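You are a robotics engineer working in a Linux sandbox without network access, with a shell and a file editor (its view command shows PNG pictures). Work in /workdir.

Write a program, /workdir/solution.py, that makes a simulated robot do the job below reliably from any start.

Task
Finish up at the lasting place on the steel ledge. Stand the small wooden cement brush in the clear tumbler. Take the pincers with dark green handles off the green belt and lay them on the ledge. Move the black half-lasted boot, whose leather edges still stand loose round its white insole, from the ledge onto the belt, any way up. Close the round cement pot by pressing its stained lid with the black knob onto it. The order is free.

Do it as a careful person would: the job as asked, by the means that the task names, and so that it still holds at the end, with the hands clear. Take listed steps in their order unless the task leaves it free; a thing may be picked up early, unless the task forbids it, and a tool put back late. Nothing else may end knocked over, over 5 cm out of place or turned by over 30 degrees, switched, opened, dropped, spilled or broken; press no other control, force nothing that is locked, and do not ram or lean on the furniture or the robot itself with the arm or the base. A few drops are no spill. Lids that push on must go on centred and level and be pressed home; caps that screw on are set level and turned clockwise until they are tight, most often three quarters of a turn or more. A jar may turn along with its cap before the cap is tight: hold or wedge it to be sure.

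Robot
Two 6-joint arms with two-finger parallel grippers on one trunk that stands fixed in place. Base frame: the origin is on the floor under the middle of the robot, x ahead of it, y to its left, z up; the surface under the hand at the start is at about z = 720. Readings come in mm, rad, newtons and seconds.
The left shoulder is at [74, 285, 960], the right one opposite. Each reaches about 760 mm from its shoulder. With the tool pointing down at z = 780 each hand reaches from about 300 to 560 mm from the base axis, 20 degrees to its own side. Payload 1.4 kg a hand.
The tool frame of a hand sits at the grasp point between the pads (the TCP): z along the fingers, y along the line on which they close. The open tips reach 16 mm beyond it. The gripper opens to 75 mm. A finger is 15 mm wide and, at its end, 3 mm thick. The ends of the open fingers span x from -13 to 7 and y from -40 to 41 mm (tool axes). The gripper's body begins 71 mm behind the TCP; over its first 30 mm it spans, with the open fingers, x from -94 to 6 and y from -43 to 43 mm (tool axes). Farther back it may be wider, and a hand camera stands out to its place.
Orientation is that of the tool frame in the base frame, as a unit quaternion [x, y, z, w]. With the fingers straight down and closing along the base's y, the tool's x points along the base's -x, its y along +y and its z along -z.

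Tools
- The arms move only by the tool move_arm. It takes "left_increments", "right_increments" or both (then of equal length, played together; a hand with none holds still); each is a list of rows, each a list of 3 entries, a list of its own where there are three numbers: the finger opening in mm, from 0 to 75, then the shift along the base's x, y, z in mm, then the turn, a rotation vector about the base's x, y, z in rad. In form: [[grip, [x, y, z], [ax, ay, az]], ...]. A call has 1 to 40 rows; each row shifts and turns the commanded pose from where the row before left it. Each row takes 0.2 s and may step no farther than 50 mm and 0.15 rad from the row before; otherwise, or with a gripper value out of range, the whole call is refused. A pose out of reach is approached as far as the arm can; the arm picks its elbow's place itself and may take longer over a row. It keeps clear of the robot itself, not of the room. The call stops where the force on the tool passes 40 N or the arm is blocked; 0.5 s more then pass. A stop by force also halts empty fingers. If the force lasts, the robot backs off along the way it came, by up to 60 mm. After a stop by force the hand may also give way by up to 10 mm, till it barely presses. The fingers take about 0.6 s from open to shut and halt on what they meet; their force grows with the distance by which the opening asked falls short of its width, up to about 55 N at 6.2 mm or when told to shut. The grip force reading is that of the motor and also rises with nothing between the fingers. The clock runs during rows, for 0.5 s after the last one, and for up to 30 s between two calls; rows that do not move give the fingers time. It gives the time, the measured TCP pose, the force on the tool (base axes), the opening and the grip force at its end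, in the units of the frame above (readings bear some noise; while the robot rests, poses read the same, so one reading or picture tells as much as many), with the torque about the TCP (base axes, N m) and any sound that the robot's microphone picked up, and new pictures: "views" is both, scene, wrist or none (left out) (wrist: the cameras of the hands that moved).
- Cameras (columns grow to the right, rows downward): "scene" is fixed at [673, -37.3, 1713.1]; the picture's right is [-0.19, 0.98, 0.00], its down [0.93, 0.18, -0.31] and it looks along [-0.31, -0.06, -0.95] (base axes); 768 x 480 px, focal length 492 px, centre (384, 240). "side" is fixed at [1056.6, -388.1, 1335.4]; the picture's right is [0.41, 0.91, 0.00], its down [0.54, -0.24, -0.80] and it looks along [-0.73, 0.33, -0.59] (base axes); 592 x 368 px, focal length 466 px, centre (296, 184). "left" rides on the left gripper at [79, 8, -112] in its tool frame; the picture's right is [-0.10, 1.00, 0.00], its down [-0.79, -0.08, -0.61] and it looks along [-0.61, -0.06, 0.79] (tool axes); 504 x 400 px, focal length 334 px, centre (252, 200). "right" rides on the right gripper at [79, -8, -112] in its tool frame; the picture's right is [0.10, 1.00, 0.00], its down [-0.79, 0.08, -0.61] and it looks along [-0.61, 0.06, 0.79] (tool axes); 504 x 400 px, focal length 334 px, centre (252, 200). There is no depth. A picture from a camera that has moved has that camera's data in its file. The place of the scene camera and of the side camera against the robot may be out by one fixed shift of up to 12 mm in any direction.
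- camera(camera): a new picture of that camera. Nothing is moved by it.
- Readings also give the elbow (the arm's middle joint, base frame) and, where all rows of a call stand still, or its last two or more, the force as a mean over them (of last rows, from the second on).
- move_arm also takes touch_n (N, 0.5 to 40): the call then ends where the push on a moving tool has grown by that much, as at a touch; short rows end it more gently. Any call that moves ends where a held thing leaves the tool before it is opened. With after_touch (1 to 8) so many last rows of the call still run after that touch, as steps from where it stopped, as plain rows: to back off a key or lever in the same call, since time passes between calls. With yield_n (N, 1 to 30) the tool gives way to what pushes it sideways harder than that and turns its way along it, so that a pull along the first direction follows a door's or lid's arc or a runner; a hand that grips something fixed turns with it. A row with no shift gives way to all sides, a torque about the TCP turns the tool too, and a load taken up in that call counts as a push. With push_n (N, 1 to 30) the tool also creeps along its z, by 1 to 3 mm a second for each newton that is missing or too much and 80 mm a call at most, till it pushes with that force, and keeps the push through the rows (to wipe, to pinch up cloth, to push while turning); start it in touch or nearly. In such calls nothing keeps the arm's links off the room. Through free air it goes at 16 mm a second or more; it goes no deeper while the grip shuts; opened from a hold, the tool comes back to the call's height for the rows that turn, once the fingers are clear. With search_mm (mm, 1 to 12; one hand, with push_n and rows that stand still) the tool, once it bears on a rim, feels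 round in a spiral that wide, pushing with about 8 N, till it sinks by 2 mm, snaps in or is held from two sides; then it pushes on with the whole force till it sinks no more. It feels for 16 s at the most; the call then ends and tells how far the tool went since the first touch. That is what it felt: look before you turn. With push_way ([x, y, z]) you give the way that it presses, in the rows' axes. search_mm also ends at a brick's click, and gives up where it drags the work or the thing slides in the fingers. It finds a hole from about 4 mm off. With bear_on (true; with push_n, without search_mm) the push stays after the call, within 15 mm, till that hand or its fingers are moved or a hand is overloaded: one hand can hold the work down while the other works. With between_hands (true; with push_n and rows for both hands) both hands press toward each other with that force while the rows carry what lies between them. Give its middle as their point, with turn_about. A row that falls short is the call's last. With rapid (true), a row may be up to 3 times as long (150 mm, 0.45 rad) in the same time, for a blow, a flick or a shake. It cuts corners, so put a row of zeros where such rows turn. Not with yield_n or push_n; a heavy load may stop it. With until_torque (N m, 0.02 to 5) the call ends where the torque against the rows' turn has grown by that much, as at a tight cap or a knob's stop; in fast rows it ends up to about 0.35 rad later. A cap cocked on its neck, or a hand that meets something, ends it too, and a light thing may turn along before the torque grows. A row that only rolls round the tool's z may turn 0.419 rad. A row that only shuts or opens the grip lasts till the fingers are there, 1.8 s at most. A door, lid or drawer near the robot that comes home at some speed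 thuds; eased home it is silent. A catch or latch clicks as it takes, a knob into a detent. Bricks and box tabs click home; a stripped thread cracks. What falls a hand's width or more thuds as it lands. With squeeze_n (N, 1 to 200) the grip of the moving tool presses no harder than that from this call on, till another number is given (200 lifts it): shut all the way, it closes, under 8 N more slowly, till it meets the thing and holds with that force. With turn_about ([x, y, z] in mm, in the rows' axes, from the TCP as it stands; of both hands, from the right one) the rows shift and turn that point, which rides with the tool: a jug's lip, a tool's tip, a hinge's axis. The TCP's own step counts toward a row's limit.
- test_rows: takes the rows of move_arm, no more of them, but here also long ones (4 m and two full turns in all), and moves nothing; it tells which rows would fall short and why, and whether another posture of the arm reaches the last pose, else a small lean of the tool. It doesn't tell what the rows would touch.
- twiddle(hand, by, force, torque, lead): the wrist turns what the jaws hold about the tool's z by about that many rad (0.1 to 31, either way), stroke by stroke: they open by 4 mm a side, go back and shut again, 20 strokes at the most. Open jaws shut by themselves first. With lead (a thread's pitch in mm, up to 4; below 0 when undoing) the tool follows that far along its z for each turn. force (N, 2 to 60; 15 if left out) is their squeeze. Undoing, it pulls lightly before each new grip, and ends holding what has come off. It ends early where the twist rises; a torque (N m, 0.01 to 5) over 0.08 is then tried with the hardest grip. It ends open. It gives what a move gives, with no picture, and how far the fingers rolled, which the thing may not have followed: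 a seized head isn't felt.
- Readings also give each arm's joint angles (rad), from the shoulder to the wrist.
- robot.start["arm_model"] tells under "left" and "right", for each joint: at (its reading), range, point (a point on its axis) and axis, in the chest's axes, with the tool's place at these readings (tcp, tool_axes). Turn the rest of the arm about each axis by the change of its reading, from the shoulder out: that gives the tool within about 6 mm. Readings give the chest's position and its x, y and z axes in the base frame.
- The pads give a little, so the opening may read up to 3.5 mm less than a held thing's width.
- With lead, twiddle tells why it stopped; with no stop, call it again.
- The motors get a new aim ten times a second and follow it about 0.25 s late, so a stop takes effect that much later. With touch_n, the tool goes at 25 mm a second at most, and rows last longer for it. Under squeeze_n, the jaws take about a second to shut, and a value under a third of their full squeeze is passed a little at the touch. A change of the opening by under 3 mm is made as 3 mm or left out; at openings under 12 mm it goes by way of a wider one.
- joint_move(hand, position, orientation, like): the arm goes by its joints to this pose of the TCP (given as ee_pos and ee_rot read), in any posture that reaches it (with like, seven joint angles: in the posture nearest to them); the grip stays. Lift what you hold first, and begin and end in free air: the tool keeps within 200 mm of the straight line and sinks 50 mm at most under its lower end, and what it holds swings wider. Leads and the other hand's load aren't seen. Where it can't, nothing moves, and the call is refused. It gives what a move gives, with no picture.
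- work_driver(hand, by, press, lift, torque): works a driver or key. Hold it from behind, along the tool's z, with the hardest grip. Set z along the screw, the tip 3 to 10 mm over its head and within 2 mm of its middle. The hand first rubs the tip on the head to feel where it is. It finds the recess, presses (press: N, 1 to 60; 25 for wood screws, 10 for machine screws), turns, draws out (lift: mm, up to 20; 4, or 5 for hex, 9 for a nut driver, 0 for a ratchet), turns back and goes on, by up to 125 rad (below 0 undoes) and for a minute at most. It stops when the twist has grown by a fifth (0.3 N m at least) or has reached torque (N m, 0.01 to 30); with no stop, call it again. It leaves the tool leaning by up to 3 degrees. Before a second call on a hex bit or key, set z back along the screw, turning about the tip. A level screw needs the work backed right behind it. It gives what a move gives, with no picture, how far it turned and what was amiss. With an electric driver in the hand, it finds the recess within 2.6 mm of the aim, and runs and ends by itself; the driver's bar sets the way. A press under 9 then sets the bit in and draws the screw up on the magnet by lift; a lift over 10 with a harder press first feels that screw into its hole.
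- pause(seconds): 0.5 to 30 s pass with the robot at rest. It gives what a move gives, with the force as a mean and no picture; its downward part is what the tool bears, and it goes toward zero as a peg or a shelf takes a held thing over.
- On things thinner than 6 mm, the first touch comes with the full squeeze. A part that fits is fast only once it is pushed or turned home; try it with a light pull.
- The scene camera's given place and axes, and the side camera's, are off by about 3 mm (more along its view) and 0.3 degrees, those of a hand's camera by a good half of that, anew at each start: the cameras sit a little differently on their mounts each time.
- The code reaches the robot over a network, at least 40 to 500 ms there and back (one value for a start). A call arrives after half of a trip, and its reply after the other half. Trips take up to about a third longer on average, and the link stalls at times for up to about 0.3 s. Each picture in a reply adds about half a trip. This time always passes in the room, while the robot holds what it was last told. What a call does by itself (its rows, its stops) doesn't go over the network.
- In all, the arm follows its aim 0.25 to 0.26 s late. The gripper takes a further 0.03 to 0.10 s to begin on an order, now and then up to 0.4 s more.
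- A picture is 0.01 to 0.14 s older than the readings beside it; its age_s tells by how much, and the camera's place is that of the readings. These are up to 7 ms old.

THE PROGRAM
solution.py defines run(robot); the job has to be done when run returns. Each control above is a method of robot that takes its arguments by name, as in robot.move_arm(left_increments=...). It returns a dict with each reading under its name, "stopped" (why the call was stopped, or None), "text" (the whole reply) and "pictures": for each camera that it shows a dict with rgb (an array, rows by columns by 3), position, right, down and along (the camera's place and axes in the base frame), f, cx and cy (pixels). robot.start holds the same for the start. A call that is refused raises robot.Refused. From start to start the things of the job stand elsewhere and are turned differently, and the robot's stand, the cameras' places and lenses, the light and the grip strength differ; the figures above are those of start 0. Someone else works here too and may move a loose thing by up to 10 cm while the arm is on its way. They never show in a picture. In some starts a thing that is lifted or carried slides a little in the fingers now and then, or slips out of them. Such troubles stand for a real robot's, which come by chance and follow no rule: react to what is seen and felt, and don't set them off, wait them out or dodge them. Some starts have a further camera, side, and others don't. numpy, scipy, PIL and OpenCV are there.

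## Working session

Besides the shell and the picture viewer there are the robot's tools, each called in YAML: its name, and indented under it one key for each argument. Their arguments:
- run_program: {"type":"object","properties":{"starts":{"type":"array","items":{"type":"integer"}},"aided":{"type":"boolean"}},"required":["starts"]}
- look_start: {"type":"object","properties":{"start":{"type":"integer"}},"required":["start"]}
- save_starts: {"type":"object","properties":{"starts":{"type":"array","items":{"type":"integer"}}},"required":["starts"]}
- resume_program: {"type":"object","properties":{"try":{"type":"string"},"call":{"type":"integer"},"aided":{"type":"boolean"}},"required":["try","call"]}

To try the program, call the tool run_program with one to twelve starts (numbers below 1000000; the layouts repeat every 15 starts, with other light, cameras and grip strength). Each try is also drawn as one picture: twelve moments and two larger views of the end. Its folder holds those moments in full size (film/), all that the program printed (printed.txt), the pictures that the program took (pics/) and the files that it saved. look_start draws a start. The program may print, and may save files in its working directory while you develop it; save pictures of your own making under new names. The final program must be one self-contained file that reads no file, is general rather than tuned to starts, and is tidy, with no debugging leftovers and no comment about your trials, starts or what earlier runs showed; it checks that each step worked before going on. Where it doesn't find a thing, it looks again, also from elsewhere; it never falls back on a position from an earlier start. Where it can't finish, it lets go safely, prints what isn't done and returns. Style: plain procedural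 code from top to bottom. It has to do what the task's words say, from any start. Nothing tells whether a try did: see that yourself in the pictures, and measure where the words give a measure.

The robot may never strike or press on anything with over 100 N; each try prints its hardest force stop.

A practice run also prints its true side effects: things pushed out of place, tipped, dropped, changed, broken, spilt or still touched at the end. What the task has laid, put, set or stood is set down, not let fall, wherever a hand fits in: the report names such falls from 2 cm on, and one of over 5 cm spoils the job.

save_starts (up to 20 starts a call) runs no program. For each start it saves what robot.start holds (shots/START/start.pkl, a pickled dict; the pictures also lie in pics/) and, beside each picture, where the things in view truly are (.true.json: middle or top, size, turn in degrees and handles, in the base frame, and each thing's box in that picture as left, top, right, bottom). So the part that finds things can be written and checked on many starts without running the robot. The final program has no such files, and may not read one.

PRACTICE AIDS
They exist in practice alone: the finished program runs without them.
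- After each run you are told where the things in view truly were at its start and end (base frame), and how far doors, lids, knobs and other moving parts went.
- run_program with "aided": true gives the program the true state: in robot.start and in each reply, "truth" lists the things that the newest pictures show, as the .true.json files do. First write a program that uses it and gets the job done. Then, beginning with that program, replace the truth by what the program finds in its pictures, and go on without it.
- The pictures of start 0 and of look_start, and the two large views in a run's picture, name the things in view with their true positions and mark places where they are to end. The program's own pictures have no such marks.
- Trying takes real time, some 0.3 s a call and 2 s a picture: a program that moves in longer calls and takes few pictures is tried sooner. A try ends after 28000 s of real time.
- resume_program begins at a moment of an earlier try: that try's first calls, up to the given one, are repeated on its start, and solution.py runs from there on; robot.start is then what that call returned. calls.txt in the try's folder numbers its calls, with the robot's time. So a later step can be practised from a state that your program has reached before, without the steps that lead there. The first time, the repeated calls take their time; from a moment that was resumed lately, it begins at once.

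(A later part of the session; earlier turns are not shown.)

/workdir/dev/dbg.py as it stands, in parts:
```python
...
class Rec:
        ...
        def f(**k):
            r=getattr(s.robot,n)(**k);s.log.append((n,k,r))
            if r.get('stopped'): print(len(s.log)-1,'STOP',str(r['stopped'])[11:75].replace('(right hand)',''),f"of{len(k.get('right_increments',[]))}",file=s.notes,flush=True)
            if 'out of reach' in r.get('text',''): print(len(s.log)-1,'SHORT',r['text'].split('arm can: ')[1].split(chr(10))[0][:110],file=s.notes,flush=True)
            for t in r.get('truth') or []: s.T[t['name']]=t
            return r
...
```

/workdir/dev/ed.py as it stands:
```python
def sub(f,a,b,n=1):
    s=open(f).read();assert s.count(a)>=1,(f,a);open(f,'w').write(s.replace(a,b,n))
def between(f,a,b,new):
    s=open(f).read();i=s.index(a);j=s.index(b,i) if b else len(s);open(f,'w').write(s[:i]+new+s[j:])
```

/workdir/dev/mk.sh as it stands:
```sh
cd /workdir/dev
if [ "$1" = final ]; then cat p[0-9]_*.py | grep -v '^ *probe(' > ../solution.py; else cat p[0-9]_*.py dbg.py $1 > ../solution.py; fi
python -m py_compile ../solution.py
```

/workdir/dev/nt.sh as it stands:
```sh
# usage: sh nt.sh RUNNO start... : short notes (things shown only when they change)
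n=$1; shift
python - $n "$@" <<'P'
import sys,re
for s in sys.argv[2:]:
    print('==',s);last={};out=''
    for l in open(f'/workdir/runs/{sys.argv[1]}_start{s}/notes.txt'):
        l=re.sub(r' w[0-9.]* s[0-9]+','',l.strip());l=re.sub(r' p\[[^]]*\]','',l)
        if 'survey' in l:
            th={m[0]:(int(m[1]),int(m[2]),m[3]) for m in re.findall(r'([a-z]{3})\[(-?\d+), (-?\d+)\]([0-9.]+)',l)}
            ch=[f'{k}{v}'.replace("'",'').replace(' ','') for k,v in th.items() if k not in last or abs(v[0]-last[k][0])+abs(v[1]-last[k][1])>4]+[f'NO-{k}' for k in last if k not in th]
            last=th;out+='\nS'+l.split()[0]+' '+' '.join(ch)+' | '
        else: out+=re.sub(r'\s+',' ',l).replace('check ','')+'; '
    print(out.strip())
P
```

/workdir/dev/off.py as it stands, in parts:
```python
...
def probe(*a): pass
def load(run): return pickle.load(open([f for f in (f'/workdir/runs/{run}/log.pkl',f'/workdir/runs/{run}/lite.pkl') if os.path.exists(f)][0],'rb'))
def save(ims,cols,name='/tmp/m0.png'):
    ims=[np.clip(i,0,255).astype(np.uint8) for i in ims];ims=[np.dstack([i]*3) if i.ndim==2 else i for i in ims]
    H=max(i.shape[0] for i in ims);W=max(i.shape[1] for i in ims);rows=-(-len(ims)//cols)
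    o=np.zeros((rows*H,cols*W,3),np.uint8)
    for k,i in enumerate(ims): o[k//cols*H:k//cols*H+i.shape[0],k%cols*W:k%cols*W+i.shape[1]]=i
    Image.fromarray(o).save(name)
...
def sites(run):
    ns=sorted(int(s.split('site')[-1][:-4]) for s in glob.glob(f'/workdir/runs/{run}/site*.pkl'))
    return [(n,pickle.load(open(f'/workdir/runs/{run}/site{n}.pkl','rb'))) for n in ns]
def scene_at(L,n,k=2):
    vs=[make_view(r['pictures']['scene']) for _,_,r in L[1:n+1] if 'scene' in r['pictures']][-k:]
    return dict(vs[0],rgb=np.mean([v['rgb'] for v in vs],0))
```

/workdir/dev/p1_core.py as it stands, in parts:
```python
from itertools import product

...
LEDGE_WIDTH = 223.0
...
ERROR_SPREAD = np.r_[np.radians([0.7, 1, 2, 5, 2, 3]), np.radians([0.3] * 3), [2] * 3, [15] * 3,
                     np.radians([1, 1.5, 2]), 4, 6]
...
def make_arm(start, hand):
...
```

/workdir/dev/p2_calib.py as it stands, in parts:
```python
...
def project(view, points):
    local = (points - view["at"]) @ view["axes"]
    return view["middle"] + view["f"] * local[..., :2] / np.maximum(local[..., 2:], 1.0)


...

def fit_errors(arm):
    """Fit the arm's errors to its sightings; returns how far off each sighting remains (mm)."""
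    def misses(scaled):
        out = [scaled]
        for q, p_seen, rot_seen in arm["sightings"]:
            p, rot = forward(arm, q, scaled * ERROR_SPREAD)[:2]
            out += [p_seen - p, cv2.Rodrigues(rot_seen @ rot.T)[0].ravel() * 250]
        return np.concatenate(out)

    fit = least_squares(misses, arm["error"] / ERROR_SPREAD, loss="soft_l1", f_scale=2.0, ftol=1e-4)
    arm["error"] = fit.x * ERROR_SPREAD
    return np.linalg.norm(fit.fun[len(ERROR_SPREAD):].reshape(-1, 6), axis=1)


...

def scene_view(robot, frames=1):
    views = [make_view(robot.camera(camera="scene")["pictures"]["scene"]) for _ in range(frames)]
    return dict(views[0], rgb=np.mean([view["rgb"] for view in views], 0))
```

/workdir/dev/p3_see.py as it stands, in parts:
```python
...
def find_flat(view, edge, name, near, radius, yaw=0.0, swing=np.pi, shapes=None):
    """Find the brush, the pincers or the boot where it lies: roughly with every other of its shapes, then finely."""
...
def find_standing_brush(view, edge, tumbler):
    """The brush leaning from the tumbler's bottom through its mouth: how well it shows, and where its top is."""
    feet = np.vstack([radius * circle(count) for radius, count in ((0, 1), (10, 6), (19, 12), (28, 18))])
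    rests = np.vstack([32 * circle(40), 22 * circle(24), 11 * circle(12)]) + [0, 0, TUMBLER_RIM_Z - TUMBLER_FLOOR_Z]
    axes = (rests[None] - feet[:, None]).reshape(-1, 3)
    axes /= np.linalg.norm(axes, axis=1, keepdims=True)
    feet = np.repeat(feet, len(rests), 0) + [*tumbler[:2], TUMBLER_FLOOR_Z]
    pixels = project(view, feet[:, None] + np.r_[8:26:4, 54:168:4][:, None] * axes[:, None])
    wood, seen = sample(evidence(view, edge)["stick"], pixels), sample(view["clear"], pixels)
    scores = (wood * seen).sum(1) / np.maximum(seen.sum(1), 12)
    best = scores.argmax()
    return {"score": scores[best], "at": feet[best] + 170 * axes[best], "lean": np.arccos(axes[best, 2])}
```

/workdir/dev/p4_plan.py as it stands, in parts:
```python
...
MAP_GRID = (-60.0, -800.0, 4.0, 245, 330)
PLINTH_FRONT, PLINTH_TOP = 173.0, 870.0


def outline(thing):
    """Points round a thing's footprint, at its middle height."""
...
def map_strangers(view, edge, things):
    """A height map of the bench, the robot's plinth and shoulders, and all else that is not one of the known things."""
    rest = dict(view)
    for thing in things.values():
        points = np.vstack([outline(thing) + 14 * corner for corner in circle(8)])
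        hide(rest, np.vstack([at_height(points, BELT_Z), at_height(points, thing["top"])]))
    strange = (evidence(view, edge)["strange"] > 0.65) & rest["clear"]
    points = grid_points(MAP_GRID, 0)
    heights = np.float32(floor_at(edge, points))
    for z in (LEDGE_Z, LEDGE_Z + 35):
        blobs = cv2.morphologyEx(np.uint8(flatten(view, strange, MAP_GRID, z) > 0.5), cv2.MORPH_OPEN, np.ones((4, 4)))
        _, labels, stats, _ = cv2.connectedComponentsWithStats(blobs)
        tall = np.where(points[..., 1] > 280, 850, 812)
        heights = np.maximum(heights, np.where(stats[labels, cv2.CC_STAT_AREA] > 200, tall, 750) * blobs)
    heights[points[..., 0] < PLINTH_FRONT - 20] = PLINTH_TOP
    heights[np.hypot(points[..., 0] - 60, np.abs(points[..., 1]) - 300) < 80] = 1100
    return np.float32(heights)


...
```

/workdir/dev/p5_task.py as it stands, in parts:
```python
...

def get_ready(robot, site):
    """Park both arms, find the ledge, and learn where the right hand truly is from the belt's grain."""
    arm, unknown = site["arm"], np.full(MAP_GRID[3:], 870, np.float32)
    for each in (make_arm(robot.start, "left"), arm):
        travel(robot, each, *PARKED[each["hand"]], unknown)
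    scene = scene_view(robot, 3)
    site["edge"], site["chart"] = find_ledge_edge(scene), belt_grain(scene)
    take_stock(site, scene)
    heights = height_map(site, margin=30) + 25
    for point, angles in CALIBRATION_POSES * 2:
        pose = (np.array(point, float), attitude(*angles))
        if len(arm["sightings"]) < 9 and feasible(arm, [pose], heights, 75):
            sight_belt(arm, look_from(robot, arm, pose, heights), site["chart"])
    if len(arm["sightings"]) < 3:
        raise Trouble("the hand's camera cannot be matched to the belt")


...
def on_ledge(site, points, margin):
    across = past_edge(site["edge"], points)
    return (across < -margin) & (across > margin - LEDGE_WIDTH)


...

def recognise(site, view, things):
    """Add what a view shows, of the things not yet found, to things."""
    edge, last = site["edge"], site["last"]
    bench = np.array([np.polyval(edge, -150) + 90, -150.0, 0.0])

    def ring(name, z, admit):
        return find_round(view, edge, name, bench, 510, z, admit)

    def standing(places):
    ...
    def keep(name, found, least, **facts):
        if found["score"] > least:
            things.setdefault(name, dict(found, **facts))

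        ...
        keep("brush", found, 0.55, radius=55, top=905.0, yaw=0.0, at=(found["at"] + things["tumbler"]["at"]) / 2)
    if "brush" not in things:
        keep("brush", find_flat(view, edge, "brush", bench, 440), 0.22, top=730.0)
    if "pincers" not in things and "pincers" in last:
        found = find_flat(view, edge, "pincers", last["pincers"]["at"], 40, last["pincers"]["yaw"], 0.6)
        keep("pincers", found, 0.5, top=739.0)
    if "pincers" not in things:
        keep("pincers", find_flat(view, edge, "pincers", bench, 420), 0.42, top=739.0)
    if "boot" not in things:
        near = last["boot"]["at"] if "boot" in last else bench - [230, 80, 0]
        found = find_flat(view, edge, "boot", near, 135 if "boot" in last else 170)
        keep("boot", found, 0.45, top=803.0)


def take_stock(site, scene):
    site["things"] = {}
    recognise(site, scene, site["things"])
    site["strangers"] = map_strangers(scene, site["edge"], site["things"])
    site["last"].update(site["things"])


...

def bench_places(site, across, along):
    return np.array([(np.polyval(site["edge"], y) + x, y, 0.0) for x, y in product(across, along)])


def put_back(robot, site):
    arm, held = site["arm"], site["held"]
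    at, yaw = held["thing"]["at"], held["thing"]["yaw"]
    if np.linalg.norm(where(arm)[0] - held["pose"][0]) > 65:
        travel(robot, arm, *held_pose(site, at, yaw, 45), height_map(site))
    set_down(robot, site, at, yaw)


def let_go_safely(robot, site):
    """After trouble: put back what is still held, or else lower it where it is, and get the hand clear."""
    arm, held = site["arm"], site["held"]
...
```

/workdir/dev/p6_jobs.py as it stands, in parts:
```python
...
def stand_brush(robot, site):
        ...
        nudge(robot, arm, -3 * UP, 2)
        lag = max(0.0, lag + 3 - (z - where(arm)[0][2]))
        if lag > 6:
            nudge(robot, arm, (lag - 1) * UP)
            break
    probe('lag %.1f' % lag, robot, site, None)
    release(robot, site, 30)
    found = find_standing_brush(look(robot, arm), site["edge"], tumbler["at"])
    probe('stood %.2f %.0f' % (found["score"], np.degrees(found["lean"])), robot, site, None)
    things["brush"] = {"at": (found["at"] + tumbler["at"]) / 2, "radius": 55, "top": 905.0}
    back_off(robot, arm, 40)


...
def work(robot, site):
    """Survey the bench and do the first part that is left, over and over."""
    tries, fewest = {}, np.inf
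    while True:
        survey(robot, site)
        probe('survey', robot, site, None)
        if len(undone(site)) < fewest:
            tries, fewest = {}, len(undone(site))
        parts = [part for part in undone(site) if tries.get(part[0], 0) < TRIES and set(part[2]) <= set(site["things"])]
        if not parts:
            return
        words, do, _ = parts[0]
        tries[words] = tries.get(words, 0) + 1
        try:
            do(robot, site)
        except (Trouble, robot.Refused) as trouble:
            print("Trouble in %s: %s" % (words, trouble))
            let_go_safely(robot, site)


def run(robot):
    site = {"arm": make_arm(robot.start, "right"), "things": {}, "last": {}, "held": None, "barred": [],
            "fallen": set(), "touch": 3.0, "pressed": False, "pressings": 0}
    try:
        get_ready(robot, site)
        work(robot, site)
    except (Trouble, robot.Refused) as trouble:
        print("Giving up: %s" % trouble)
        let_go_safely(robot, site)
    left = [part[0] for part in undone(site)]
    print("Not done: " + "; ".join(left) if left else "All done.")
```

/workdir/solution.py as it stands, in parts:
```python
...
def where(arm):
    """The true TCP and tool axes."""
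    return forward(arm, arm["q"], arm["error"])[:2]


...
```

run_program:
  starts: [195,199,200,201,203,205]

```text
start 195: the program ran to its end; ended at 398 s after 225 calls; force stops 0; side effects: none; picture: runs/035_start195/film.png
truly, at the start (base frame, mm): cement brush middle [457.0, -310.0, 720.0], turned 0.0 degrees; tea glass top [245.0, 147.0, 732.0], turned -98.0 degrees; lasting pincers middle [604.0, -134.0, 724.0], turned -177.0 degrees; steel ledge top [307.0, 350.0, 720.0], turned 0.0 degrees; half-lasted boot middle [330.0, -181.0, 755.0], turned -89.0 degrees; cement pot middle [279.0, -411.0, 751.0], turned -172.0 degrees; tumbler middle [245.0, 147.0, 766.0], turned -98.0 degrees; outer heel margin of the first open boot middle [246.0, -130.0, 790.0], turned to 72.0 degrees (shut 0.0, open 125.0); outer ball margin of the first open boot middle [247.0, -203.0, 799.0], turned to 72.0 degrees (shut 0.0, open 125.0); inner heel margin of the first open boot middle [241.0, -135.0, 730.0], turned to 72.0 degrees (shut 0.0, open 125.0); lasted boot middle [516.0, 116.0, 749.0], turned 84.0 degrees; inner ball margin of the first open boot middle [241.0, -209.0, 731.0], turned to 72.0 degrees (shut 0.0, open 125.0); cement pot lid middle [510.0, -400.0, 733.0], turned 0.0 degrees; green pincer handle middle [609.0, -109.0, 724.0], turned to 12.9 degrees (shut 0.0, open 32.0)
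truly, at the end (base frame, mm): cement brush middle [253.0, 181.0, 816.0], turned 173.0 degrees; tea glass top [246.0, 149.0, 732.0], turned -98.0 degrees; lasting pincers middle [312.0, -232.0, 728.0], turned -105.0 degrees; steel ledge top [307.0, 350.0, 720.0], turned 0.0 degrees; half-lasted boot middle [566.0, -177.0, 751.0], turned -84.0 degrees; cement pot middle [279.0, -411.0, 751.0], turned -173.0 degrees; cement pot lid middle [279.0, -411.0, 792.0], turned -15.0 degrees; lasted boot middle [526.0, 446.0, 779.0], turned -19.0 degrees; start button middle [551.0, -717.0, 788.0], slid to -0.0 (shut 0.0, open 4.0); green pincer handle middle [306.0, -219.0, 728.0], turned to -0.0 degrees (shut 0.0, open 32.0)
truly, parts that move: outer heel margin of the first open boot turns from 0 (shut) to 125 (open) degrees: 72 at the start, 71.8 to 72 on the way, 71.8 at the end; outer ball margin of the first open boot turns from 0 (shut) to 125 (open) degrees: 72 at the start, 71.9 to 72 on the way, 71.9 at the end; inner heel margin of the first open boot turns from 0 (shut) to 125 (open) degrees: 72 at the start, 72 to 72.1 on the way, 72.1 at the end; inner ball margin of the first open boot turns from 0 (shut) to 125 (open) degrees: 72 at the start, 72 to 72.1 on the way, 72.1 at the end; green pincer handle turns from 0 (shut) to 32 (open) degrees: 12.9 at the start, -0 to 12.9 on the way, -0 at the end; start button slides from 0 (shut) to 4 (open) mm: -0 at the start, -0 to -0 on the way, -0 at the end; belt direction switch turns from -40 (shut) to 40 (open) degrees: -40 at the start, -40 to -40 on the way, -40 at the end; stop button slides from 0 (shut) to 4 (open) mm: -0 at the start, -0 to -0 on the way, -0 at the end
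Trouble in moving the boot onto the belt: the pincers cannot be seen where expected
All done.

start 199: the program ran to its end; ended at 417 s after 276 calls; force stops 0; side effects: none; picture: runs/035_start199/film.png
truly, at the start (base frame, mm): cement brush middle [507.0, -360.0, 720.0], turned 0.0 degrees; tea glass top [389.0, 45.0, 732.0], turned -138.0 degrees; lasting pincers middle [618.0, -225.0, 724.0], turned -111.0 degrees; steel ledge top [357.0, 300.0, 720.0], turned 0.0 degrees; half-lasted boot middle [380.0, -231.0, 755.0], turned -89.0 degrees; green belt top [740.0, 100.0, 716.0], turned 0.0 degrees; cement pot middle [388.0, -521.0, 751.0], turned 164.0 degrees; outer ball margin of the first open boot middle [297.0, -253.0, 799.0], turned to 72.0 degrees (shut 0.0, open 125.0); outer heel margin of the first open boot middle [296.0, -180.0, 790.0], turned to 72.0 degrees (shut 0.0, open 125.0); inner ball margin of the first open boot middle [291.0, -259.0, 731.0], turned to 72.0 degrees (shut 0.0, open 125.0); tumbler middle [389.0, 45.0, 766.0], turned -138.0 degrees; inner heel margin of the first open boot middle [291.0, -185.0, 730.0], turned to 72.0 degrees (shut 0.0, open 125.0); cement pot lid middle [560.0, -450.0, 733.0], turned 0.0 degrees; lasted boot middle [566.0, 66.0, 749.0], turned 84.0 degrees; green pincer handle middle [597.0, -210.0, 724.0], turned to 12.9 degrees (shut 0.0, open 32.0)
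truly, at the end (base frame, mm): cement brush middle [409.0, 76.0, 816.0], turned 142.0 degrees; tea glass top [392.0, 49.0, 732.0], turned -138.0 degrees; lasting pincers middle [372.0, -373.0, 728.0], turned 60.0 degrees; steel ledge top [357.0, 300.0, 720.0], turned 0.0 degrees; half-lasted boot middle [618.0, -235.0, 751.0], turned -88.0 degrees; green belt top [740.0, 100.0, 716.0], turned 0.0 degrees; cement pot middle [388.0, -521.0, 751.0], turned 164.0 degrees; cement pot lid middle [388.0, -521.0, 792.0], turned -17.0 degrees; flask cap middle [202.0, 672.0, 636.0], turned 0.0 degrees; green pincer handle middle [374.0, -388.0, 728.0], turned to 0.0 degrees (shut 0.0, open 32.0); vacuum flask middle [202.0, 672.0, 549.0], turned 0.0 degrees
truly, parts that move: outer ball margin of the first open boot turns from 0 (shut) to 125 (open) degrees: 72 at the start, 71.8 to 72 on the way, 71.8 at the end; outer heel margin of the first open boot turns from 0 (shut) to 125 (open) degrees: 72 at the start, 71.8 to 72 on the way, 71.8 at the end; inner ball margin of the first open boot turns from 0 (shut) to 125 (open) degrees: 72 at the start, 72 to 72.2 on the way, 72.2 at the end; inner heel margin of the first open boot turns from 0 (shut) to 125 (open) degrees: 72 at the start, 69.7 to 72 on the way, 70.1 at the end; green pincer handle turns from 0 (shut) to 32 (open) degrees: 12.9 at the start, -0 to 12.9 on the way, 0 at the end; start button slides from 0 (shut) to 4 (open) mm: -0 at the start, -0 to -0 on the way, -0 at the end; belt direction switch turns from -40 (shut) to 40 (open) degrees: -40 at the start, -40 to -40 on the way, -40 at the end; stop button slides from 0 (shut) to 4 (open) mm: -0 at the start, -0 to -0 on the way, -0 at the end
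Trouble in moving the boot onto the belt: the arm does not get there: stopped in row 4 (right hand): the held thing left the tool; the commanded pose is now the measured one
Trouble in moving the boot onto the belt: the arm does not get there: stopped in row 7 (right hand): the held thing left the tool; the commanded pose is now the measured one
All done.

start 200: the program ran to its end; ended at 495 s after 293 calls; force stops 0; side effects: none; picture: runs/035_start200/film.png
truly, at the start (base frame, mm): cement brush middle [507.0, -260.0, 720.0], turned 0.0 degrees; tea glass top [410.0, 115.0, 732.0], turned -100.0 degrees; lasting pincers middle [585.0, -131.0, 724.0], turned -81.0 degrees; steel ledge top [357.0, 400.0, 720.0], turned 0.0 degrees; half-lasted boot middle [380.0, -131.0, 755.0], turned -89.0 degrees; cement pot middle [352.0, -341.0, 751.0], turned -95.0 degrees; outer heel margin of the first open boot middle [296.0, -80.0, 790.0], turned to 72.0 degrees (shut 0.0, open 125.0); tumbler middle [410.0, 115.0, 766.0], turned -100.0 degrees; outer ball margin of the first open boot middle [297.0, -153.0, 799.0], turned to 72.0 degrees (shut 0.0, open 125.0); inner heel margin of the first open boot middle [291.0, -85.0, 730.0], turned to 72.0 degrees (shut 0.0, open 125.0); inner ball margin of the first open boot middle [291.0, -159.0, 731.0], turned to 72.0 degrees (shut 0.0, open 125.0); lasted boot middle [566.0, 166.0, 749.0], turned 84.0 degrees; cement pot lid middle [560.0, -350.0, 733.0], turned 0.0 degrees; green pincer handle middle [559.0, -128.0, 724.0], turned to 12.9 degrees (shut 0.0, open 32.0)
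truly, at the end (base frame, mm): cement brush middle [426.0, 146.0, 816.0], turned 154.0 degrees; tea glass top [411.0, 117.0, 732.0], turned -100.0 degrees; lasting pincers middle [365.0, -201.0, 728.0], turned -45.0 degrees; steel ledge top [357.0, 400.0, 720.0], turned 0.0 degrees; half-lasted boot middle [619.0, -126.0, 751.0], turned -87.0 degrees; cement pot middle [352.0, -345.0, 751.0], turned -96.0 degrees; cement pot lid middle [352.0, -345.0, 792.0], turned -3.0 degrees
truly, parts that move: outer heel margin of the first open boot turns from 0 (shut) to 125 (open) degrees: 72 at the start, 71.8 to 72 on the way, 71.8 at the end; outer ball margin of the first open boot turns from 0 (shut) to 125 (open) degrees: 72 at the start, 71.9 to 72 on the way, 71.9 at the end; inner heel margin of the first open boot turns from 0 (shut) to 125 (open) degrees: 72 at the start, 69.8 to 72.1 on the way, 70.1 at the end; inner ball margin of the first open boot turns from 0 (shut) to 125 (open) degrees: 72 at the start, 72 to 72.1 on the way, 72.1 at the end; green pincer handle turns from 0 (shut) to 32 (open) degrees: 12.9 at the start, -0 to 13 on the way, 0 at the end; start button slides from 0 (shut) to 4 (open) mm: -0 at the start, -0 to -0 on the way, -0 at the end; belt direction switch turns from -40 (shut) to 40 (open) degrees: -40 at the start, -40 to -40 on the way, -40 at the end
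Trouble in moving the boot onto the belt: the pincers cannot be seen where expected
Trouble in moving the boot onto the belt: the arm does not get there: stopped in row 4 (right hand): the held thing left the tool; the commanded pose is now the measured one
All done.

start 201: the program ran to its end; ended at 411 s after 243 calls; force stops 0; side effects: none; picture: runs/035_start201/film.png
truly, at the start (base frame, mm): cement brush middle [507.0, -310.0, 720.0], turned 0.0 degrees; lasting pincers middle [617.0, -220.0, 724.0], turned 92.0 degrees; steel ledge top [357.0, 350.0, 720.0], turned 0.0 degrees; half-lasted boot middle [380.0, -181.0, 755.0], turned -89.0 degrees; cement pot middle [353.0, -392.0, 751.0], turned 99.0 degrees; outer ball margin of the first open boot middle [297.0, -203.0, 799.0], turned to 72.0 degrees (shut 0.0, open 125.0); outer heel margin of the first open boot middle [296.0, -130.0, 790.0], turned to 72.0 degrees (shut 0.0, open 125.0); inner ball margin of the first open boot middle [291.0, -209.0, 731.0], turned to 72.0 degrees (shut 0.0, open 125.0); tumbler middle [285.0, 201.0, 766.0], turned 166.0 degrees; inner heel margin of the first open boot middle [291.0, -135.0, 730.0], turned to 72.0 degrees (shut 0.0, open 125.0); lasted boot middle [566.0, 116.0, 749.0], turned 84.0 degrees; cement pot lid middle [560.0, -400.0, 733.0], turned 0.0 degrees
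truly, at the end (base frame, mm): cement brush middle [293.0, 236.0, 816.0], turned 171.0 degrees; lasting pincers middle [366.0, -218.0, 728.0], turned 105.0 degrees; steel ledge top [357.0, 350.0, 720.0], turned 0.0 degrees; half-lasted boot middle [626.0, -180.0, 751.0], turned -86.0 degrees; cement pot middle [353.0, -391.0, 751.0], turned 99.0 degrees; cement pot lid middle [353.0, -391.0, 792.0], turned -8.0 degrees; flask cap middle [202.0, 722.0, 636.0], turned 0.0 degrees; green pincer handle middle [378.0, -227.0, 728.0], turned to 0.0 degrees (shut 0.0, open 32.0)
truly, parts that move: outer ball margin of the first open boot turns from 0 (shut) to 125 (open) degrees: 72 at the start, 71.8 to 72 on the way, 71.8 at the end; outer heel margin of the first open boot turns from 0 (shut) to 125 (open) degrees: 72 at the start, 71.8 to 72 on the way, 71.8 at the end; inner ball margin of the first open boot turns from 0 (shut) to 125 (open) degrees: 72 at the start, 72 to 72.2 on the way, 72.2 at the end; inner heel margin of the first open boot turns from 0 (shut) to 125 (open) degrees: 72 at the start, 69.6 to 72.1 on the way, 70.1 at the end; green pincer handle turns from 0 (shut) to 32 (open) degrees: 12.9 at the start, -0 to 12.9 on the way, 0 at the end; start button slides from 0 (shut) to 4 (open) mm: -0 at the start, -0 to -0 on the way, -0 at the end; belt direction switch turns from -40 (shut) to 40 (open) degrees: -40 at the start, -40 to -40 on the way, -40 at the end; stop button slides from 0 (shut) to 4 (open) mm: -0 at the start, -0 to -0 on the way, -0 at the end
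All done.

start 203: the program ran to its end; ended at 443 s after 273 calls; force stops 0; side effects: none; picture: runs/035_start203/film.png
truly, at the start (base frame, mm): cement brush middle [457.0, -310.0, 720.0], turned 0.0 degrees; tea glass top [259.0, 94.0, 732.0], turned -95.0 degrees; lasting pincers middle [648.0, -157.0, 724.0], turned 166.0 degrees; steel ledge top [307.0, 350.0, 720.0], turned 0.0 degrees; half-lasted boot middle [330.0, -181.0, 755.0], turned -89.0 degrees; cement pot middle [259.0, -432.0, 751.0], turned -21.0 degrees; tumbler middle [259.0, 94.0, 766.0], turned -95.0 degrees; outer ball margin of the first open boot middle [247.0, -203.0, 799.0], turned to 72.0 degrees (shut 0.0, open 125.0); outer heel margin of the first open boot middle [246.0, -130.0, 790.0], turned to 72.0 degrees (shut 0.0, open 125.0); inner heel margin of the first open boot middle [241.0, -135.0, 730.0], turned to 72.0 degrees (shut 0.0, open 125.0); lasted boot middle [516.0, 116.0, 749.0], turned 84.0 degrees; inner ball margin of the first open boot middle [241.0, -209.0, 731.0], turned to 72.0 degrees (shut 0.0, open 125.0); cement pot lid middle [510.0, -400.0, 733.0], turned 0.0 degrees
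truly, at the end (base frame, mm): cement brush middle [265.0, 128.0, 815.0], turned 168.0 degrees; tea glass top [260.0, 96.0, 732.0], turned -95.0 degrees; lasting pincers middle [310.0, -287.0, 728.0], turned 120.0 degrees; steel ledge top [307.0, 350.0, 720.0], turned 0.0 degrees; half-lasted boot middle [570.0, -176.0, 751.0], turned -86.0 degrees; cement pot middle [260.0, -432.0, 751.0], turned -21.0 degrees; cement pot lid middle [260.0, -432.0, 792.0], turned -23.0 degrees; flask cap middle [152.0, 722.0, 636.0], turned 0.0 degrees; green pincer handle middle [324.0, -292.0, 728.0], turned to -0.0 degrees (shut 0.0, open 32.0); lasted boot middle [526.0, 446.0, 779.0], turned -19.0 degrees; lasted boot middle [543.0, 638.0, 779.0], turned 2.0 degrees; start button middle [551.0, -717.0, 788.0], slid to -0.0 (shut 0.0, open 4.0)
truly, parts that move: outer ball margin of the first open boot turns from 0 (shut) to 125 (open) degrees: 72 at the start, 71.8 to 72 on the way, 71.8 at the end; outer heel margin of the first open boot turns from 0 (shut) to 125 (open) degrees: 72 at the start, 71.8 to 72 on the way, 71.8 at the end; inner heel margin of the first open boot turns from 0 (shut) to 125 (open) degrees: 72 at the start, 69.6 to 72.1 on the way, 70.1 at the end; inner ball margin of the first open boot turns from 0 (shut) to 125 (open) degrees: 72 at the start, 72 to 72 on the way, 72 at the end; start button slides from 0 (shut) to 4 (open) mm: -0 at the start, -0 to -0 on the way, -0 at the end; green pincer handle turns from 0 (shut) to 32 (open) degrees: 12.9 at the start, -0 to 12.9 on the way, -0 at the end; belt direction switch turns from -40 (shut) to 40 (open) degrees: -40 at the start, -40 to -40 on the way, -40 at the end; stop button slides from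 0 (shut) to 4 (open) mm: -0 at the start, -0 to -0 on the way, -0 at the end
All done.

start 205: the program ran to its end; ended at 351 s after 227 calls; force stops 0; side effects: none; picture: runs/035_start205/film.png
truly, at the start (base frame, mm): cement brush middle [407.0, -310.0, 720.0], turned 0.0 degrees; tea glass top [279.0, 20.0, 732.0], turned -143.0 degrees; lasting pincers middle [545.0, -136.0, 724.0], turned -168.0 degrees; steel ledge top [257.0, 350.0, 720.0], turned 0.0 degrees; half-lasted boot middle [280.0, -181.0, 755.0], turned -89.0 degrees; green belt top [640.0, 150.0, 716.0], turned 0.0 degrees; cement pot middle [252.0, -406.0, 751.0], turned 42.0 degrees; tumbler middle [279.0, 20.0, 766.0], turned -143.0 degrees; outer heel margin of the first open boot middle [196.0, -130.0, 790.0], turned to 72.0 degrees (shut 0.0, open 125.0); outer ball margin of the first open boot middle [197.0, -203.0, 799.0], turned to 72.0 degrees (shut 0.0, open 125.0); lasted boot middle [466.0, 116.0, 749.0], turned 84.0 degrees; cement pot lid middle [460.0, -400.0, 733.0], turned 0.0 degrees; green pincer handle middle [546.0, -110.0, 724.0], turned to 12.9 degrees (shut 0.0, open 32.0)
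truly, at the end (base frame, mm): cement brush middle [297.0, 56.0, 816.0], turned 151.0 degrees; tea glass top [282.0, 26.0, 732.0], turned -143.0 degrees; lasting pincers middle [262.0, -212.0, 728.0], turned -120.0 degrees; steel ledge top [257.0, 350.0, 720.0], turned 0.0 degrees; half-lasted boot middle [511.0, -187.0, 751.0], turned -82.0 degrees; green belt top [640.0, 150.0, 716.0], turned 0.0 degrees; cement pot middle [254.0, -407.0, 751.0], turned 42.0 degrees; cement pot lid middle [254.0, -407.0, 792.0], turned 14.0 degrees; lasted boot middle [476.0, 446.0, 779.0], turned -19.0 degrees; lasted boot middle [493.0, 638.0, 779.0], turned 2.0 degrees; stop button middle [501.0, -783.0, 788.0], slid to -0.0 (shut 0.0, open 4.0); green pincer handle middle [260.0, -197.0, 728.0], turned to 0.0 degrees (shut 0.0, open 32.0)
truly, parts that move: outer heel margin of the first open boot turns from 0 (shut) to 125 (open) degrees: 72 at the start, 71.8 to 72 on the way, 71.8 at the end; outer ball margin of the first open boot turns from 0 (shut) to 125 (open) degrees: 72 at the start, 71.8 to 72 on the way, 71.8 at the end; green pincer handle turns from 0 (shut) to 32 (open) degrees: 12.9 at the start, -0 to 12.9 on the way, 0 at the end; stop button slides from 0 (shut) to 4 (open) mm: -0 at the start, -0 to -0 on the way, -0 at the end; belt speed dial turns from -60 (shut) to 60 (open) degrees: -60 at the start, -60 to -60 on the way, -60 at the end; inner ball margin of the first open boot turns from 0 (shut) to 125 (open) degrees: 72 at the start, 72 to 72.2 on the way, 72.2 at the end
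Trouble in standing the brush in the tumbler: the brush cannot be seen where expected
All done.
```

```bash
cd /workdir/dev; sh nt.sh 035 199 200 | cut -c1-420; grep -h SHORT ../runs/035*/notes.txt; grep -H STOP ../runs/03[0-5]*/notes.txt | sed 's#../runs/##;s#/notes.txt##;s#; the commanded##'
```

```text
== 199
S38 lid(573,-441,0.88) pot(400,-510,0.68) tum(400,56,0.84) bru(519,-351,0.61) pin(628,-210,0.66) boo(329,-301,0.83) | 41 pot [-3. -3.] 0.79/1.00; 44 lid [-4.5 0. ] 0.98/1.00; 47 lid [1.5 0. ] 0.76/0.87; 53 down [ 0.6 -0.3 0.6] F1; 54 shut 22.4; 65 rim [ 0.7 -2.1 0. ] 0.27 F-2; 70 over F0; 80 contact F8; 89 pressed F26; 95 lid lean 1.2 0.70; 
S98 lid(405,-510,0.60) pot(405,-510,0.60) | 101 tumbler [1.5 0. ] 0.90/1.00; 104 brush [-7. 4.] 0.30/0.43; 108 brush [ 0. -2.] 0.34/0.50; 117 down [-0.2 -1.7 -6. ] F9; 118 shut 8.0; 124 scene [0. 0. 0.] 0.78 F1; 135 lag 7.2 F0; 139 stood 1.00 15 F-0; 
S143 tum(403,58,0.76) bru(430,50,1.00) | 146 pincers [-2. -1.] 0.62/0.79; 151 pincers [1. 1.] 0.53/0.67; 160 down [-2.5 0.3 -4.9] F8; 161 shut 43.7; 164 STOP row 4 : the held thing left the tool; the commanded of40; 
S169 pin(619,-207,0.65) | 172 pincers [1.4 3.2] 0.56/0.80; 175 pincers [0.6 0.7] 0.61/0.83; 183 down [ 1. -0.8 -2.5] F8; 184 shut 42.2; 185 STOP row 7 : the held thing left the tool; the commanded of7; 
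S190 pin(594,-206,0.66) | 193 pincers [0. 0.] 0.57/0.77; 197 pincers [1. 3.] 0.53/0.78; 206 down [ 2.2 0.9 -4.3] F9; 207 shut 44.5; 
S219 pin(557,-486,0.63) | 222 boot [3. 3.] 0.74/1.00; 227 boot [ 0. -6.] 0.79/1.00; 233 down [ 1.4 -0.5 0.1] F4; 234 shut 40.1; 238 dragged F-2; 
S248 boo(572,-307,0.94) | 251 pincers [ 0. 10.] 0.53/0.82; 256 pincers [ 0. -4.] 0.43/0.76; 265 down [-2.1 1. -4.1] F9; 266 shut 43.1; 
S276 pin(377,-369,0.75) |
== 200
S38 lid(573,-351,0.92) pot(363,-345,0.75) tum(421,117,0.79) bru(520,-262,0.49) pin(594,-129,0.60) boo(332,-212,0.84) | 41 pot [3. 3.] 0.80/1.00; 44 lid [ 0. -1.5] 0.96/1.00; 48 lid [ 1.5 -1.5] 0.73/0.84; 55 down [ 0.8 -0.4 1.7] F1; 56 shut 22.8; 66 rim [-0.6 -1.7 0. ] 0.28 F-1; 70 over F-0; 78 contact F10; 86 pressed F28; 92 lid lean 1.3 0.83; 
S95 lid(364,-345,0.58) | 98 tumbler [6. 1.5] 0.88/1.00; 101 brush [-3. -1.] 0.35/0.47; 104 brush [1. 2.] 0.37/0.48; 116 down [ 4.4 -4.1 -0.1] F8; 117 shut 8.0; 123 scene [-1.5 1.5 0. ] 0.41 F-2; 134 lag 8.9 F2; 138 stood 1.00 22 F-0; 
S142 bru(431,138,1.00) | 145 pincers [-2. 3.] 0.71/0.90; 148 pincers [ -9.4 -43.7] -0.09/0.45; 
S152 pin(638,-210,0.59) | 155 pincers [-3. 4.] 0.55/0.82; 158 pincers [-0.6 3.4] 0.30/0.44; 170 down [ 1.7 0. -0.8] F9; 171 shut 11.5; 
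S181 pin(553,-226,0.54) | 184 pincers [-2. 2.] 0.56/0.79; 188 pincers [1. 0.] 0.55/0.82; 200 down [ 4.2 0.6 -0.2] F8; 201 shut 45.1; 204 STOP row 4 : the held thing left the tool; the commanded of13; 
S209 pin(547,-244,0.58) | 212 pincers [-1. -3.] 0.59/0.81; 216 pincers [ 0. -2.] 0.51/0.81; 224 down [-1.2 0.4 -0.4] F9; 225 shut 43.4; 
S236 pin(545,-416,0.54) | 239 boot [2. 3.] 0.74/1.00; 243 boot [ 1. -3.] 0.75/1.00; 250 down [-2.1 -0.8 -1.2] F1; 251 shut 38.5; 255 dragged F-4; 
S264 boo(577,-210,0.93) | 267 pincers [-2. -2.] 0.55/0.80; 272 pincers [0. 1.] 0.52/0.80; 282 down [-0.1 -0. -0.3] F10; 283 shut 43.8; 
S293 pin(373,-194,0.68) |
031_start192:328 STOP row 1 : the held thing left the tool  of1
034_start198:118 STOP row 6 : the held thing left the tool  of8
034_start198:254 STOP row 8 : the held thing left the tool  of40
034_start207:109 STOP row 7 : the held thing left the tool  of40
034_start208:203 STOP row 4 : the held thing left the tool  of6
035_start199:164 STOP row 4 : the held thing left the tool  of40
035_start199:185 STOP row 7 : the held thing left the tool  of7
035_start200:204 STOP row 4 : the held thing left the tool  of13
```

```bash
cd /workdir/dev; mkdir -p old/v35; cp p*.py old/v35/; python - <<'E'
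exec(open('ed.py').read())
sub('p1_core.py','from itertools import product','''"""Finish up at the lasting place: close the cement pot, stand the brush, move the boot and lay down the pincers.

The right arm does the work. It first learns its own errors by matching the belt's grain between its camera and the
scene camera. Then it surveys the bench, does the first part that is left, and surveys again until all is seen done.
Lengths are in mm, angles in rad and forces in N; places are in the base frame as the scene camera sees it.
"""
from itertools import product''')
sub('p2_calib.py','''    """Fit the arm's errors to its sightings; returns how far off each sighting remains (mm)."""''','''    """Fit the arm's errors to its sightings."""''')
sub('p2_calib.py','''    return np.linalg.norm(fit.fun[len(ERROR_SPREAD):].reshape(-1, 6), axis=1)
''','')
sub('p2_calib.py','''        fit_errors(arm)
    return found
''','''        fit_errors(arm)
''')
sub('p2_calib.py','def scene_view(robot, frames=1):\n','def scene_view(robot, frames):\n    """The mean of some new pictures of the scene camera."""\n')
s=open('p2_calib.py').read().rstrip('\n')+'\n';open('p2_calib.py','w').write(s)
sub('p3_see.py',''', "lean": np.arccos(axes[best, 2])}''','}')
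sub('p6_jobs.py','''probe('stood %.2f %.0f' % (found["score"], np.degrees(found["lean"])), robot''','''probe('stood %.2f' % found["score"], robot''')
between('p5_task.py','''    if "boot" not in things:''','''

def take_stock''','''    if "boot" not in things and "boot" in last:  # there are other boots on the belt, so it is followed
        keep("boot", find_flat(view, edge, "boot", last["boot"]["at"], 135), 0.45, top=803.0)
    if "boot" not in things:
        spots = bench_places(site, [-LEDGE_WIDTH / 2], range(-450, 400, 200))
        fits = [find_flat(view, edge, "boot", spot, LEDGE_WIDTH / 2) for spot in spots]
        keep("boot", max(fits, key=lambda fit: fit["score"]), 0.45, top=803.0)
''')
between('p6_jobs.py','''    site = {"arm": make_arm''','''    try:
        get_ready''','''    site = {"arm": make_arm(robot.start, "right"),
            "things": {},  # where things are now
            "last": {},  # where each was last seen or left
            "held": None,
            "fallen": set(),  # things that were not set down as planned
            "barred": [],  # attitudes of the tool in which the fingers did not get down
            "touch": 3.0,  # how much higher than reckoned the fingertips meet the bench
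            "pressed": False, "pressings": 0}
''')
E
head -5 p3_see.py; tail -3 p2_calib.py
cat > t21.py <<'E'
from off import *
import os
for d in sorted(glob.glob('/workdir/runs/0[23]*_start*')):
    if not os.path.exists(d+'/log.pkl'): continue
    r=os.path.basename(d)
    try: L=load(r);S=sites(r)
    except Exception: continue
    if not S: continue
    o=r
    for n,s in (S[0],S[-1]):
        v=scene_at(L,n);t0=time.time()
        fits=[find_flat(v,s['edge'],'boot',spot,LEDGE_WIDTH/2) for spot in bench_places(s,[-LEDGE_WIDTH/2],range(-450,400,200))]
        b=max(fits,key=lambda f:f['score'])
        o+=f" | {[round(f['score'],2) for f in fits]} d{(b['at']-s['things']['boot']['at'])[:2].round()} {time.time()-t0:.1f}s"
    print(o,flush=True)
E
python t21.py
```

```text
# ---------------------------------------------------------------- finding things

def find_ledge_edge(view):
    """The mean of some new pictures of the scene camera."""
    views = [make_view(robot.camera(camera="scene")["pictures"]["scene"]) for _ in range(frames)]
    return dict(views[0], rgb=np.mean([view["rgb"] for view in views], 0))
020_start102 | [0.15, 0.81, 0.64, 0.57, 0.48] d[-1.  0.] 4.1s | [0.15, 0.81, 0.64, 0.57, 0.48] d[-1.  0.] 4.2s
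020_start103 | [0.73, 0.82, 0.63, 0.5, 0.46] d[0. 0.] 4.2s | [0.57, 0.58, 0.55, 0.5, 0.46] d[-83.  40.] 4.3s
022_start137 | [0.36, 0.81, 0.66, 0.48, 0.29] d[-0.  0.] 4.2s | [0.24, 0.54, 0.54, 0.48, 0.29] d[-83.  44.] 4.0s
023_start150 | [0.36, 0.82, 0.64, 0.46, 0.19] d[-0.  0.] 4.2s | [0.09, 0.46, 0.46, 0.47, 0.19] d[-86. 452.] 4.1s
024_start164 | [0.76, 0.81, 0.63, 0.46, 0.36] d[-0.  0.] 4.3s | [0.5, 0.54, 0.38, 0.46, 0.36] d[-82. 211.] 4.4s
024_start166 | [0.1, 0.81, 0.6, 0.57, 0.52] d[0. 0.] 4.4s | [0.12, 0.57, 0.56, 0.58, 0.52] d[-101.  465.] 4.1s
028_start174 | [0.09, 0.84, 0.51, 0.57, 0.48] d[-0.  0.] 4.4s | [0.12, 0.58, 0.57, 0.57, 0.48] d[-91.  38.] 4.8s
029_start175 | [0.42, 0.77, 0.66, 0.57, 0.42] d[0. 0.] 4.7s | [0.21, 0.59, 0.55, 0.58, 0.42] d[-88.  45.] 4.4s
029_start182 | [0.32, 0.83, 0.6, 0.53, 0.4] d[-1.  0.] 4.5s | [0.2, 0.61, 0.62, 0.54, 0.4] d[-109.  199.] 4.4s
030_start187 | [0.39, 0.8, 0.65, 0.48, 0.26] d[-1.  0.] 4.4s | [0.54, 0.56, 0.42, 0.48, 0.26] d[-79. 214.] 4.3s
030_start189 | [0.3, 0.81, 0.66, 0.47, 0.27] d[-0.  0.] 4.8s | [0.03, 0.48, 0.51, 0.47, 0.27] d[-86. 215.] 4.7s
030_start191 | [0.76, 0.81, 0.67, 0.5, 0.54] d[0. 0.] 4.7s | [0.61, 0.56, 0.46, 0.5, 0.54] d[-59.  24.] 4.1s
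031_start192 | [0.09, 0.82, 0.52, 0.54, 0.54] d[-1.  0.] 4.1s | [0.03, 0.82, 0.52, 0.54, 0.54] d[-1.  0.] 4.5s
034_start194 | [0.65, 0.83, 0.58, 0.49, 0.27] d[-1.  0.] 4.5s | [0.56, 0.56, 0.46, 0.49, 0.27] d[-104.  205.] 4.2s
034_start196 | [0.21, 0.82, 0.61, 0.58, 0.44] d[-1.  0.] 4.3s | [0.16, 0.53, 0.53, 0.58, 0.44] d[-96. 458.] 4.6s
034_start197 | [0.4, 0.8, 0.64, 0.45, 0.3] d[0. 0.] 4.3s | [0.13, 0.53, 0.55, 0.46, 0.31] d[-83. 205.] 4.3s
034_start198 | [0.28, 0.8, 0.63, 0.43, 0.37] d[-0.  0.] 4.4s | [0.0, 0.43, 0.47, 0.44, 0.37] d[-98. 206.] 4.3s
034_start207 | [0.12, 0.82, 0.63, 0.6, 0.6] d[-1.  0.] 4.2s | [0.09, 0.59, 0.61, 0.6, 0.6] d[-112.  193.] 4.2s
034_start208 | [0.73, 0.82, 0.54, 0.55, 0.33] d[-1.  0.] 4.1s | [0.39, 0.58, 0.57, 0.56, 0.34] d[-96.  49.] 4.0s
035_start195 | [0.17, 0.82, 0.57, 0.59, 0.49] d[-0.  0.] 4.5s | [0.2, 0.65, 0.63, 0.59, 0.49] d[-90.  41.] 4.5s
035_start199 | [0.69, 0.83, 0.64, 0.48, 0.26] d[-0.  0.] 4.5s | [0.18, 0.43, 0.44, 0.48, 0.26] d[-85. 456.] 4.2s
035_start200 | [-0.01, 0.84, 0.6, 0.62, 0.62] d[1. 0.] 4.0s | [-0.01, 0.58, 0.58, 0.62, 0.62] d[-90. 462.] 4.4s
035_start201 | [0.46, 0.83, 0.65, 0.48, 0.33] d[0. 0.] 4.3s | [0.0, 0.36, 0.42, 0.49, 0.33] d[-92. 450.] 4.3s
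035_start203 | [0.44, 0.79, 0.65, 0.46, 0.24] d[-1.  0.] 4.3s | [0.05, 0.44, 0.46, 0.46, 0.24] d[-86. 202.] 4.6s
035_start205 | [0.4, 0.79, 0.64, 0.54, 0.41] d[0. 0.] 4.1s | [0.19, 0.53, 0.54, 0.54, 0.41] d[-87. 210.] 4.1s
```

```bash
cd /workdir/dev; cat > t21.py <<'E'
from off import *
import os
ims=[]
for r in ['035_start200','035_start195','030_start191','029_start175']:
    L=load(r);S=sites(r);n,s=S[0];v=scene_at(L,n)
    fits=[find_flat(v,s['edge'],'boot',spot,LEDGE_WIDTH/2) for spot in bench_places(s,[-LEDGE_WIDTH/2],range(-450,400,200))]
    print(r,[(round(f['score'],2),round(on_ledge(s,outline(f),0).mean(),2).item()) for f in fits])
    im=v['rgb'].copy()
    for f in fits: cv2.polylines(im,[cv2.convexHull(np.int32(project(v,outline(f))))],True,(255,0,0),1)
    ims.append(im[40:400])
save(ims,2)
E
python t21.py
```

```text
035_start200 [(-0.01, 0.33), (0.84, 1.0), (0.6, 0.69), (0.62, 0.41), (0.62, 0.41)]
035_start195 [(0.17, 1.0), (0.82, 1.0), (0.57, 0.66), (0.59, 0.41), (0.49, 0.41)]
030_start191 [(0.76, 1.0), (0.81, 1.0), (0.67, 0.9), (0.5, 0.39), (0.54, 0.32)]
029_start175 [(0.42, 0.72), (0.77, 1.0), (0.66, 0.89), (0.57, 0.41), (0.42, 0.37)]
```

View /tmp/m0.png

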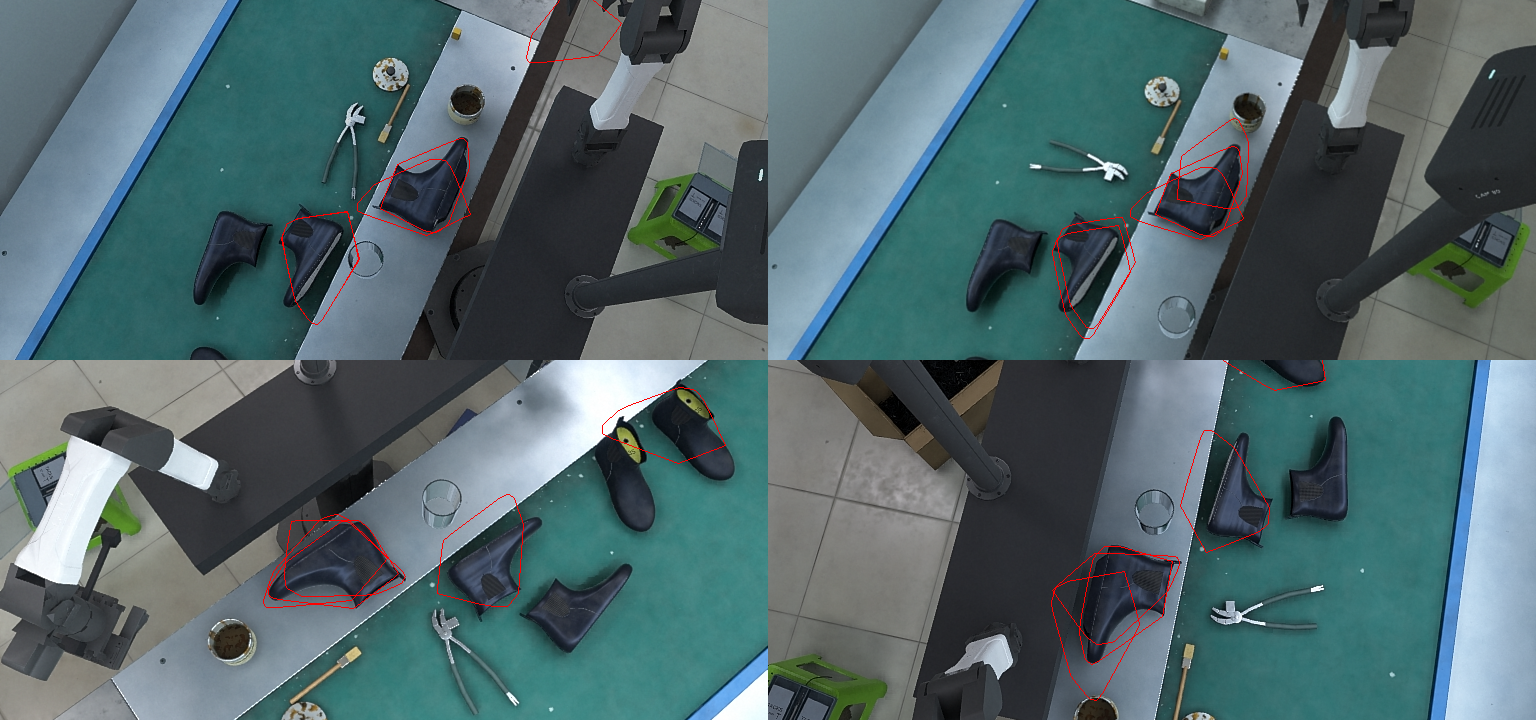

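```bash
cd /workdir/dev; python - <<'E'
exec(open('ed.py').read())
between('p5_task.py','''    if "boot" not in things:
        spots''','''

def take_stock''','''    if "boot" not in things:
        keep("boot", find_boot_on_ledge(site, view), 0.45, top=803.0)
''')
between('p5_task.py','def bench_places','def put_back','')
sub('p5_task.py','def recognise(','''def bench_places(site, across, along):
    return np.array([(np.polyval(site["edge"], y) + x, y, 0.0) for x, y in product(across, along)])


def find_boot_on_ledge(site, view):
    """Search the ledge stretch by stretch; a fit counts only as far as it lies on the ledge."""
    fits = [find_flat(view, site["edge"], "boot", spot, LEDGE_WIDTH / 2)
            for spot in bench_places(site, [-LEDGE_WIDTH / 2], range(-450, 400, 200))]
    for fit in fits:
        fit["score"] *= on_ledge(site, outline(fit), -8).mean()
    return max(fits, key=lambda fit: fit["score"])


def recognise(''')
sub('p4_plan.py','''PLINTH_FRONT, PLINTH_TOP = 173.0, 870.0
''','''PLINTH_FRONT, PLINTH_TOP = 173.0, 870.0
# The heights allowed for things of unknown kind: small ones, large ones, and large ones beyond the left shoulder.
SMALL_TOP, LARGE_TOP, FAR_TOP = 750.0, 812.0, 850.0
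''')
sub('p4_plan.py','''tall = np.where(points[..., 1] > 280, 850, 812)
        heights = np.maximum(heights, np.where(stats[labels, cv2.CC_STAT_AREA] > 200, tall, 750) * blobs)''','''tall = np.where(points[..., 1] > 280, FAR_TOP, LARGE_TOP)
        heights = np.maximum(heights, np.where(stats[labels, cv2.CC_STAT_AREA] > 200, tall, SMALL_TOP) * blobs)''')
sub('p6_jobs.py','''        except (Trouble, robot.Refused) as trouble:
            print("Trouble in %s''','''        except (Trouble, robot.Refused, ValueError, cv2.error) as trouble:
            print("Trouble in %s''')
E
cat > t21.py <<'E'
from off import *
import os
for d in sorted(glob.glob('/workdir/runs/0[23]*_start*')):
    if not os.path.exists(d+'/log.pkl'): continue
    r=os.path.basename(d)
    try: L=load(r);S=sites(r)
    except Exception: continue
    if not S: continue
    n,s=S[0];b=find_boot_on_ledge(s,scene_at(L,n));n2,s2=S[-1];c=find_boot_on_ledge(s,scene_at(L,n2))
    print(r[-3:],f"{b['score']:.2f} d{(b['at']-s['things']['boot']['at'])[:2].round()} end {c['score']:.2f}",end='; ',flush=True)
E
python t21.py; sh mk.sh final; awk 'length>120' ../solution.py; python -m pyflakes ../solution.py 2>&1 | head; grep -n -i -E "probe|debug|truth|start [0-9]|pickle|open\(" ../solution.py; wc -l ../solution.py
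```

```text
102 0.81 d[-1.  0.] end 0.81; 103 0.82 d[0. 0.] end 0.22; 137 0.81 d[-0.  0.] end 0.21; 150 0.82 d[-0.  0.] end 0.20; 164 0.81 d[-0.  0.] end 0.20; 166 0.81 d[0. 0.] end 0.25; 174 0.84 d[-0.  0.] end 0.25; 175 0.77 d[0. 0.] end 0.25; 182 0.83 d[-1.  0.] end 0.26; 187 0.80 d[-1.  0.] end 0.22; 189 0.81 d[-0.  0.] end 0.20; 191 0.81 d[0. 0.] end 0.24; 192 0.82 d[-1.  0.] end 0.82; 194 0.83 d[-1.  0.] end 0.24; 196 0.82 d[-1.  0.] end 0.27; 197 0.80 d[0. 0.] end 0.21; 198 0.80 d[-0.  0.] end 0.18; 207 0.82 d[-1.  0.] end 0.26; 208 0.82 d[-1.  0.] end 0.24; 195 0.82 d[-0.  0.] end 0.26; 199 0.83 d[-0.  0.] end 0.21; 200 0.84 d[1. 0.] end 0.28; 201 0.83 d[0. 0.] end 0.21; 203 0.79 d[-1.  0.] end 0.19; 205 0.79 d[0. 0.] end 0.23; 
python3.13: No module named pyflakes
1616 ../solution.py
```

```bash
cd /workdir/dev; sh mk.sh final; cp ../solution.py old/final_036.py; md5sum ../solution.py
```

```text
b808d9c4ae40f9c09da8a084648cc924  ../solution.py
```

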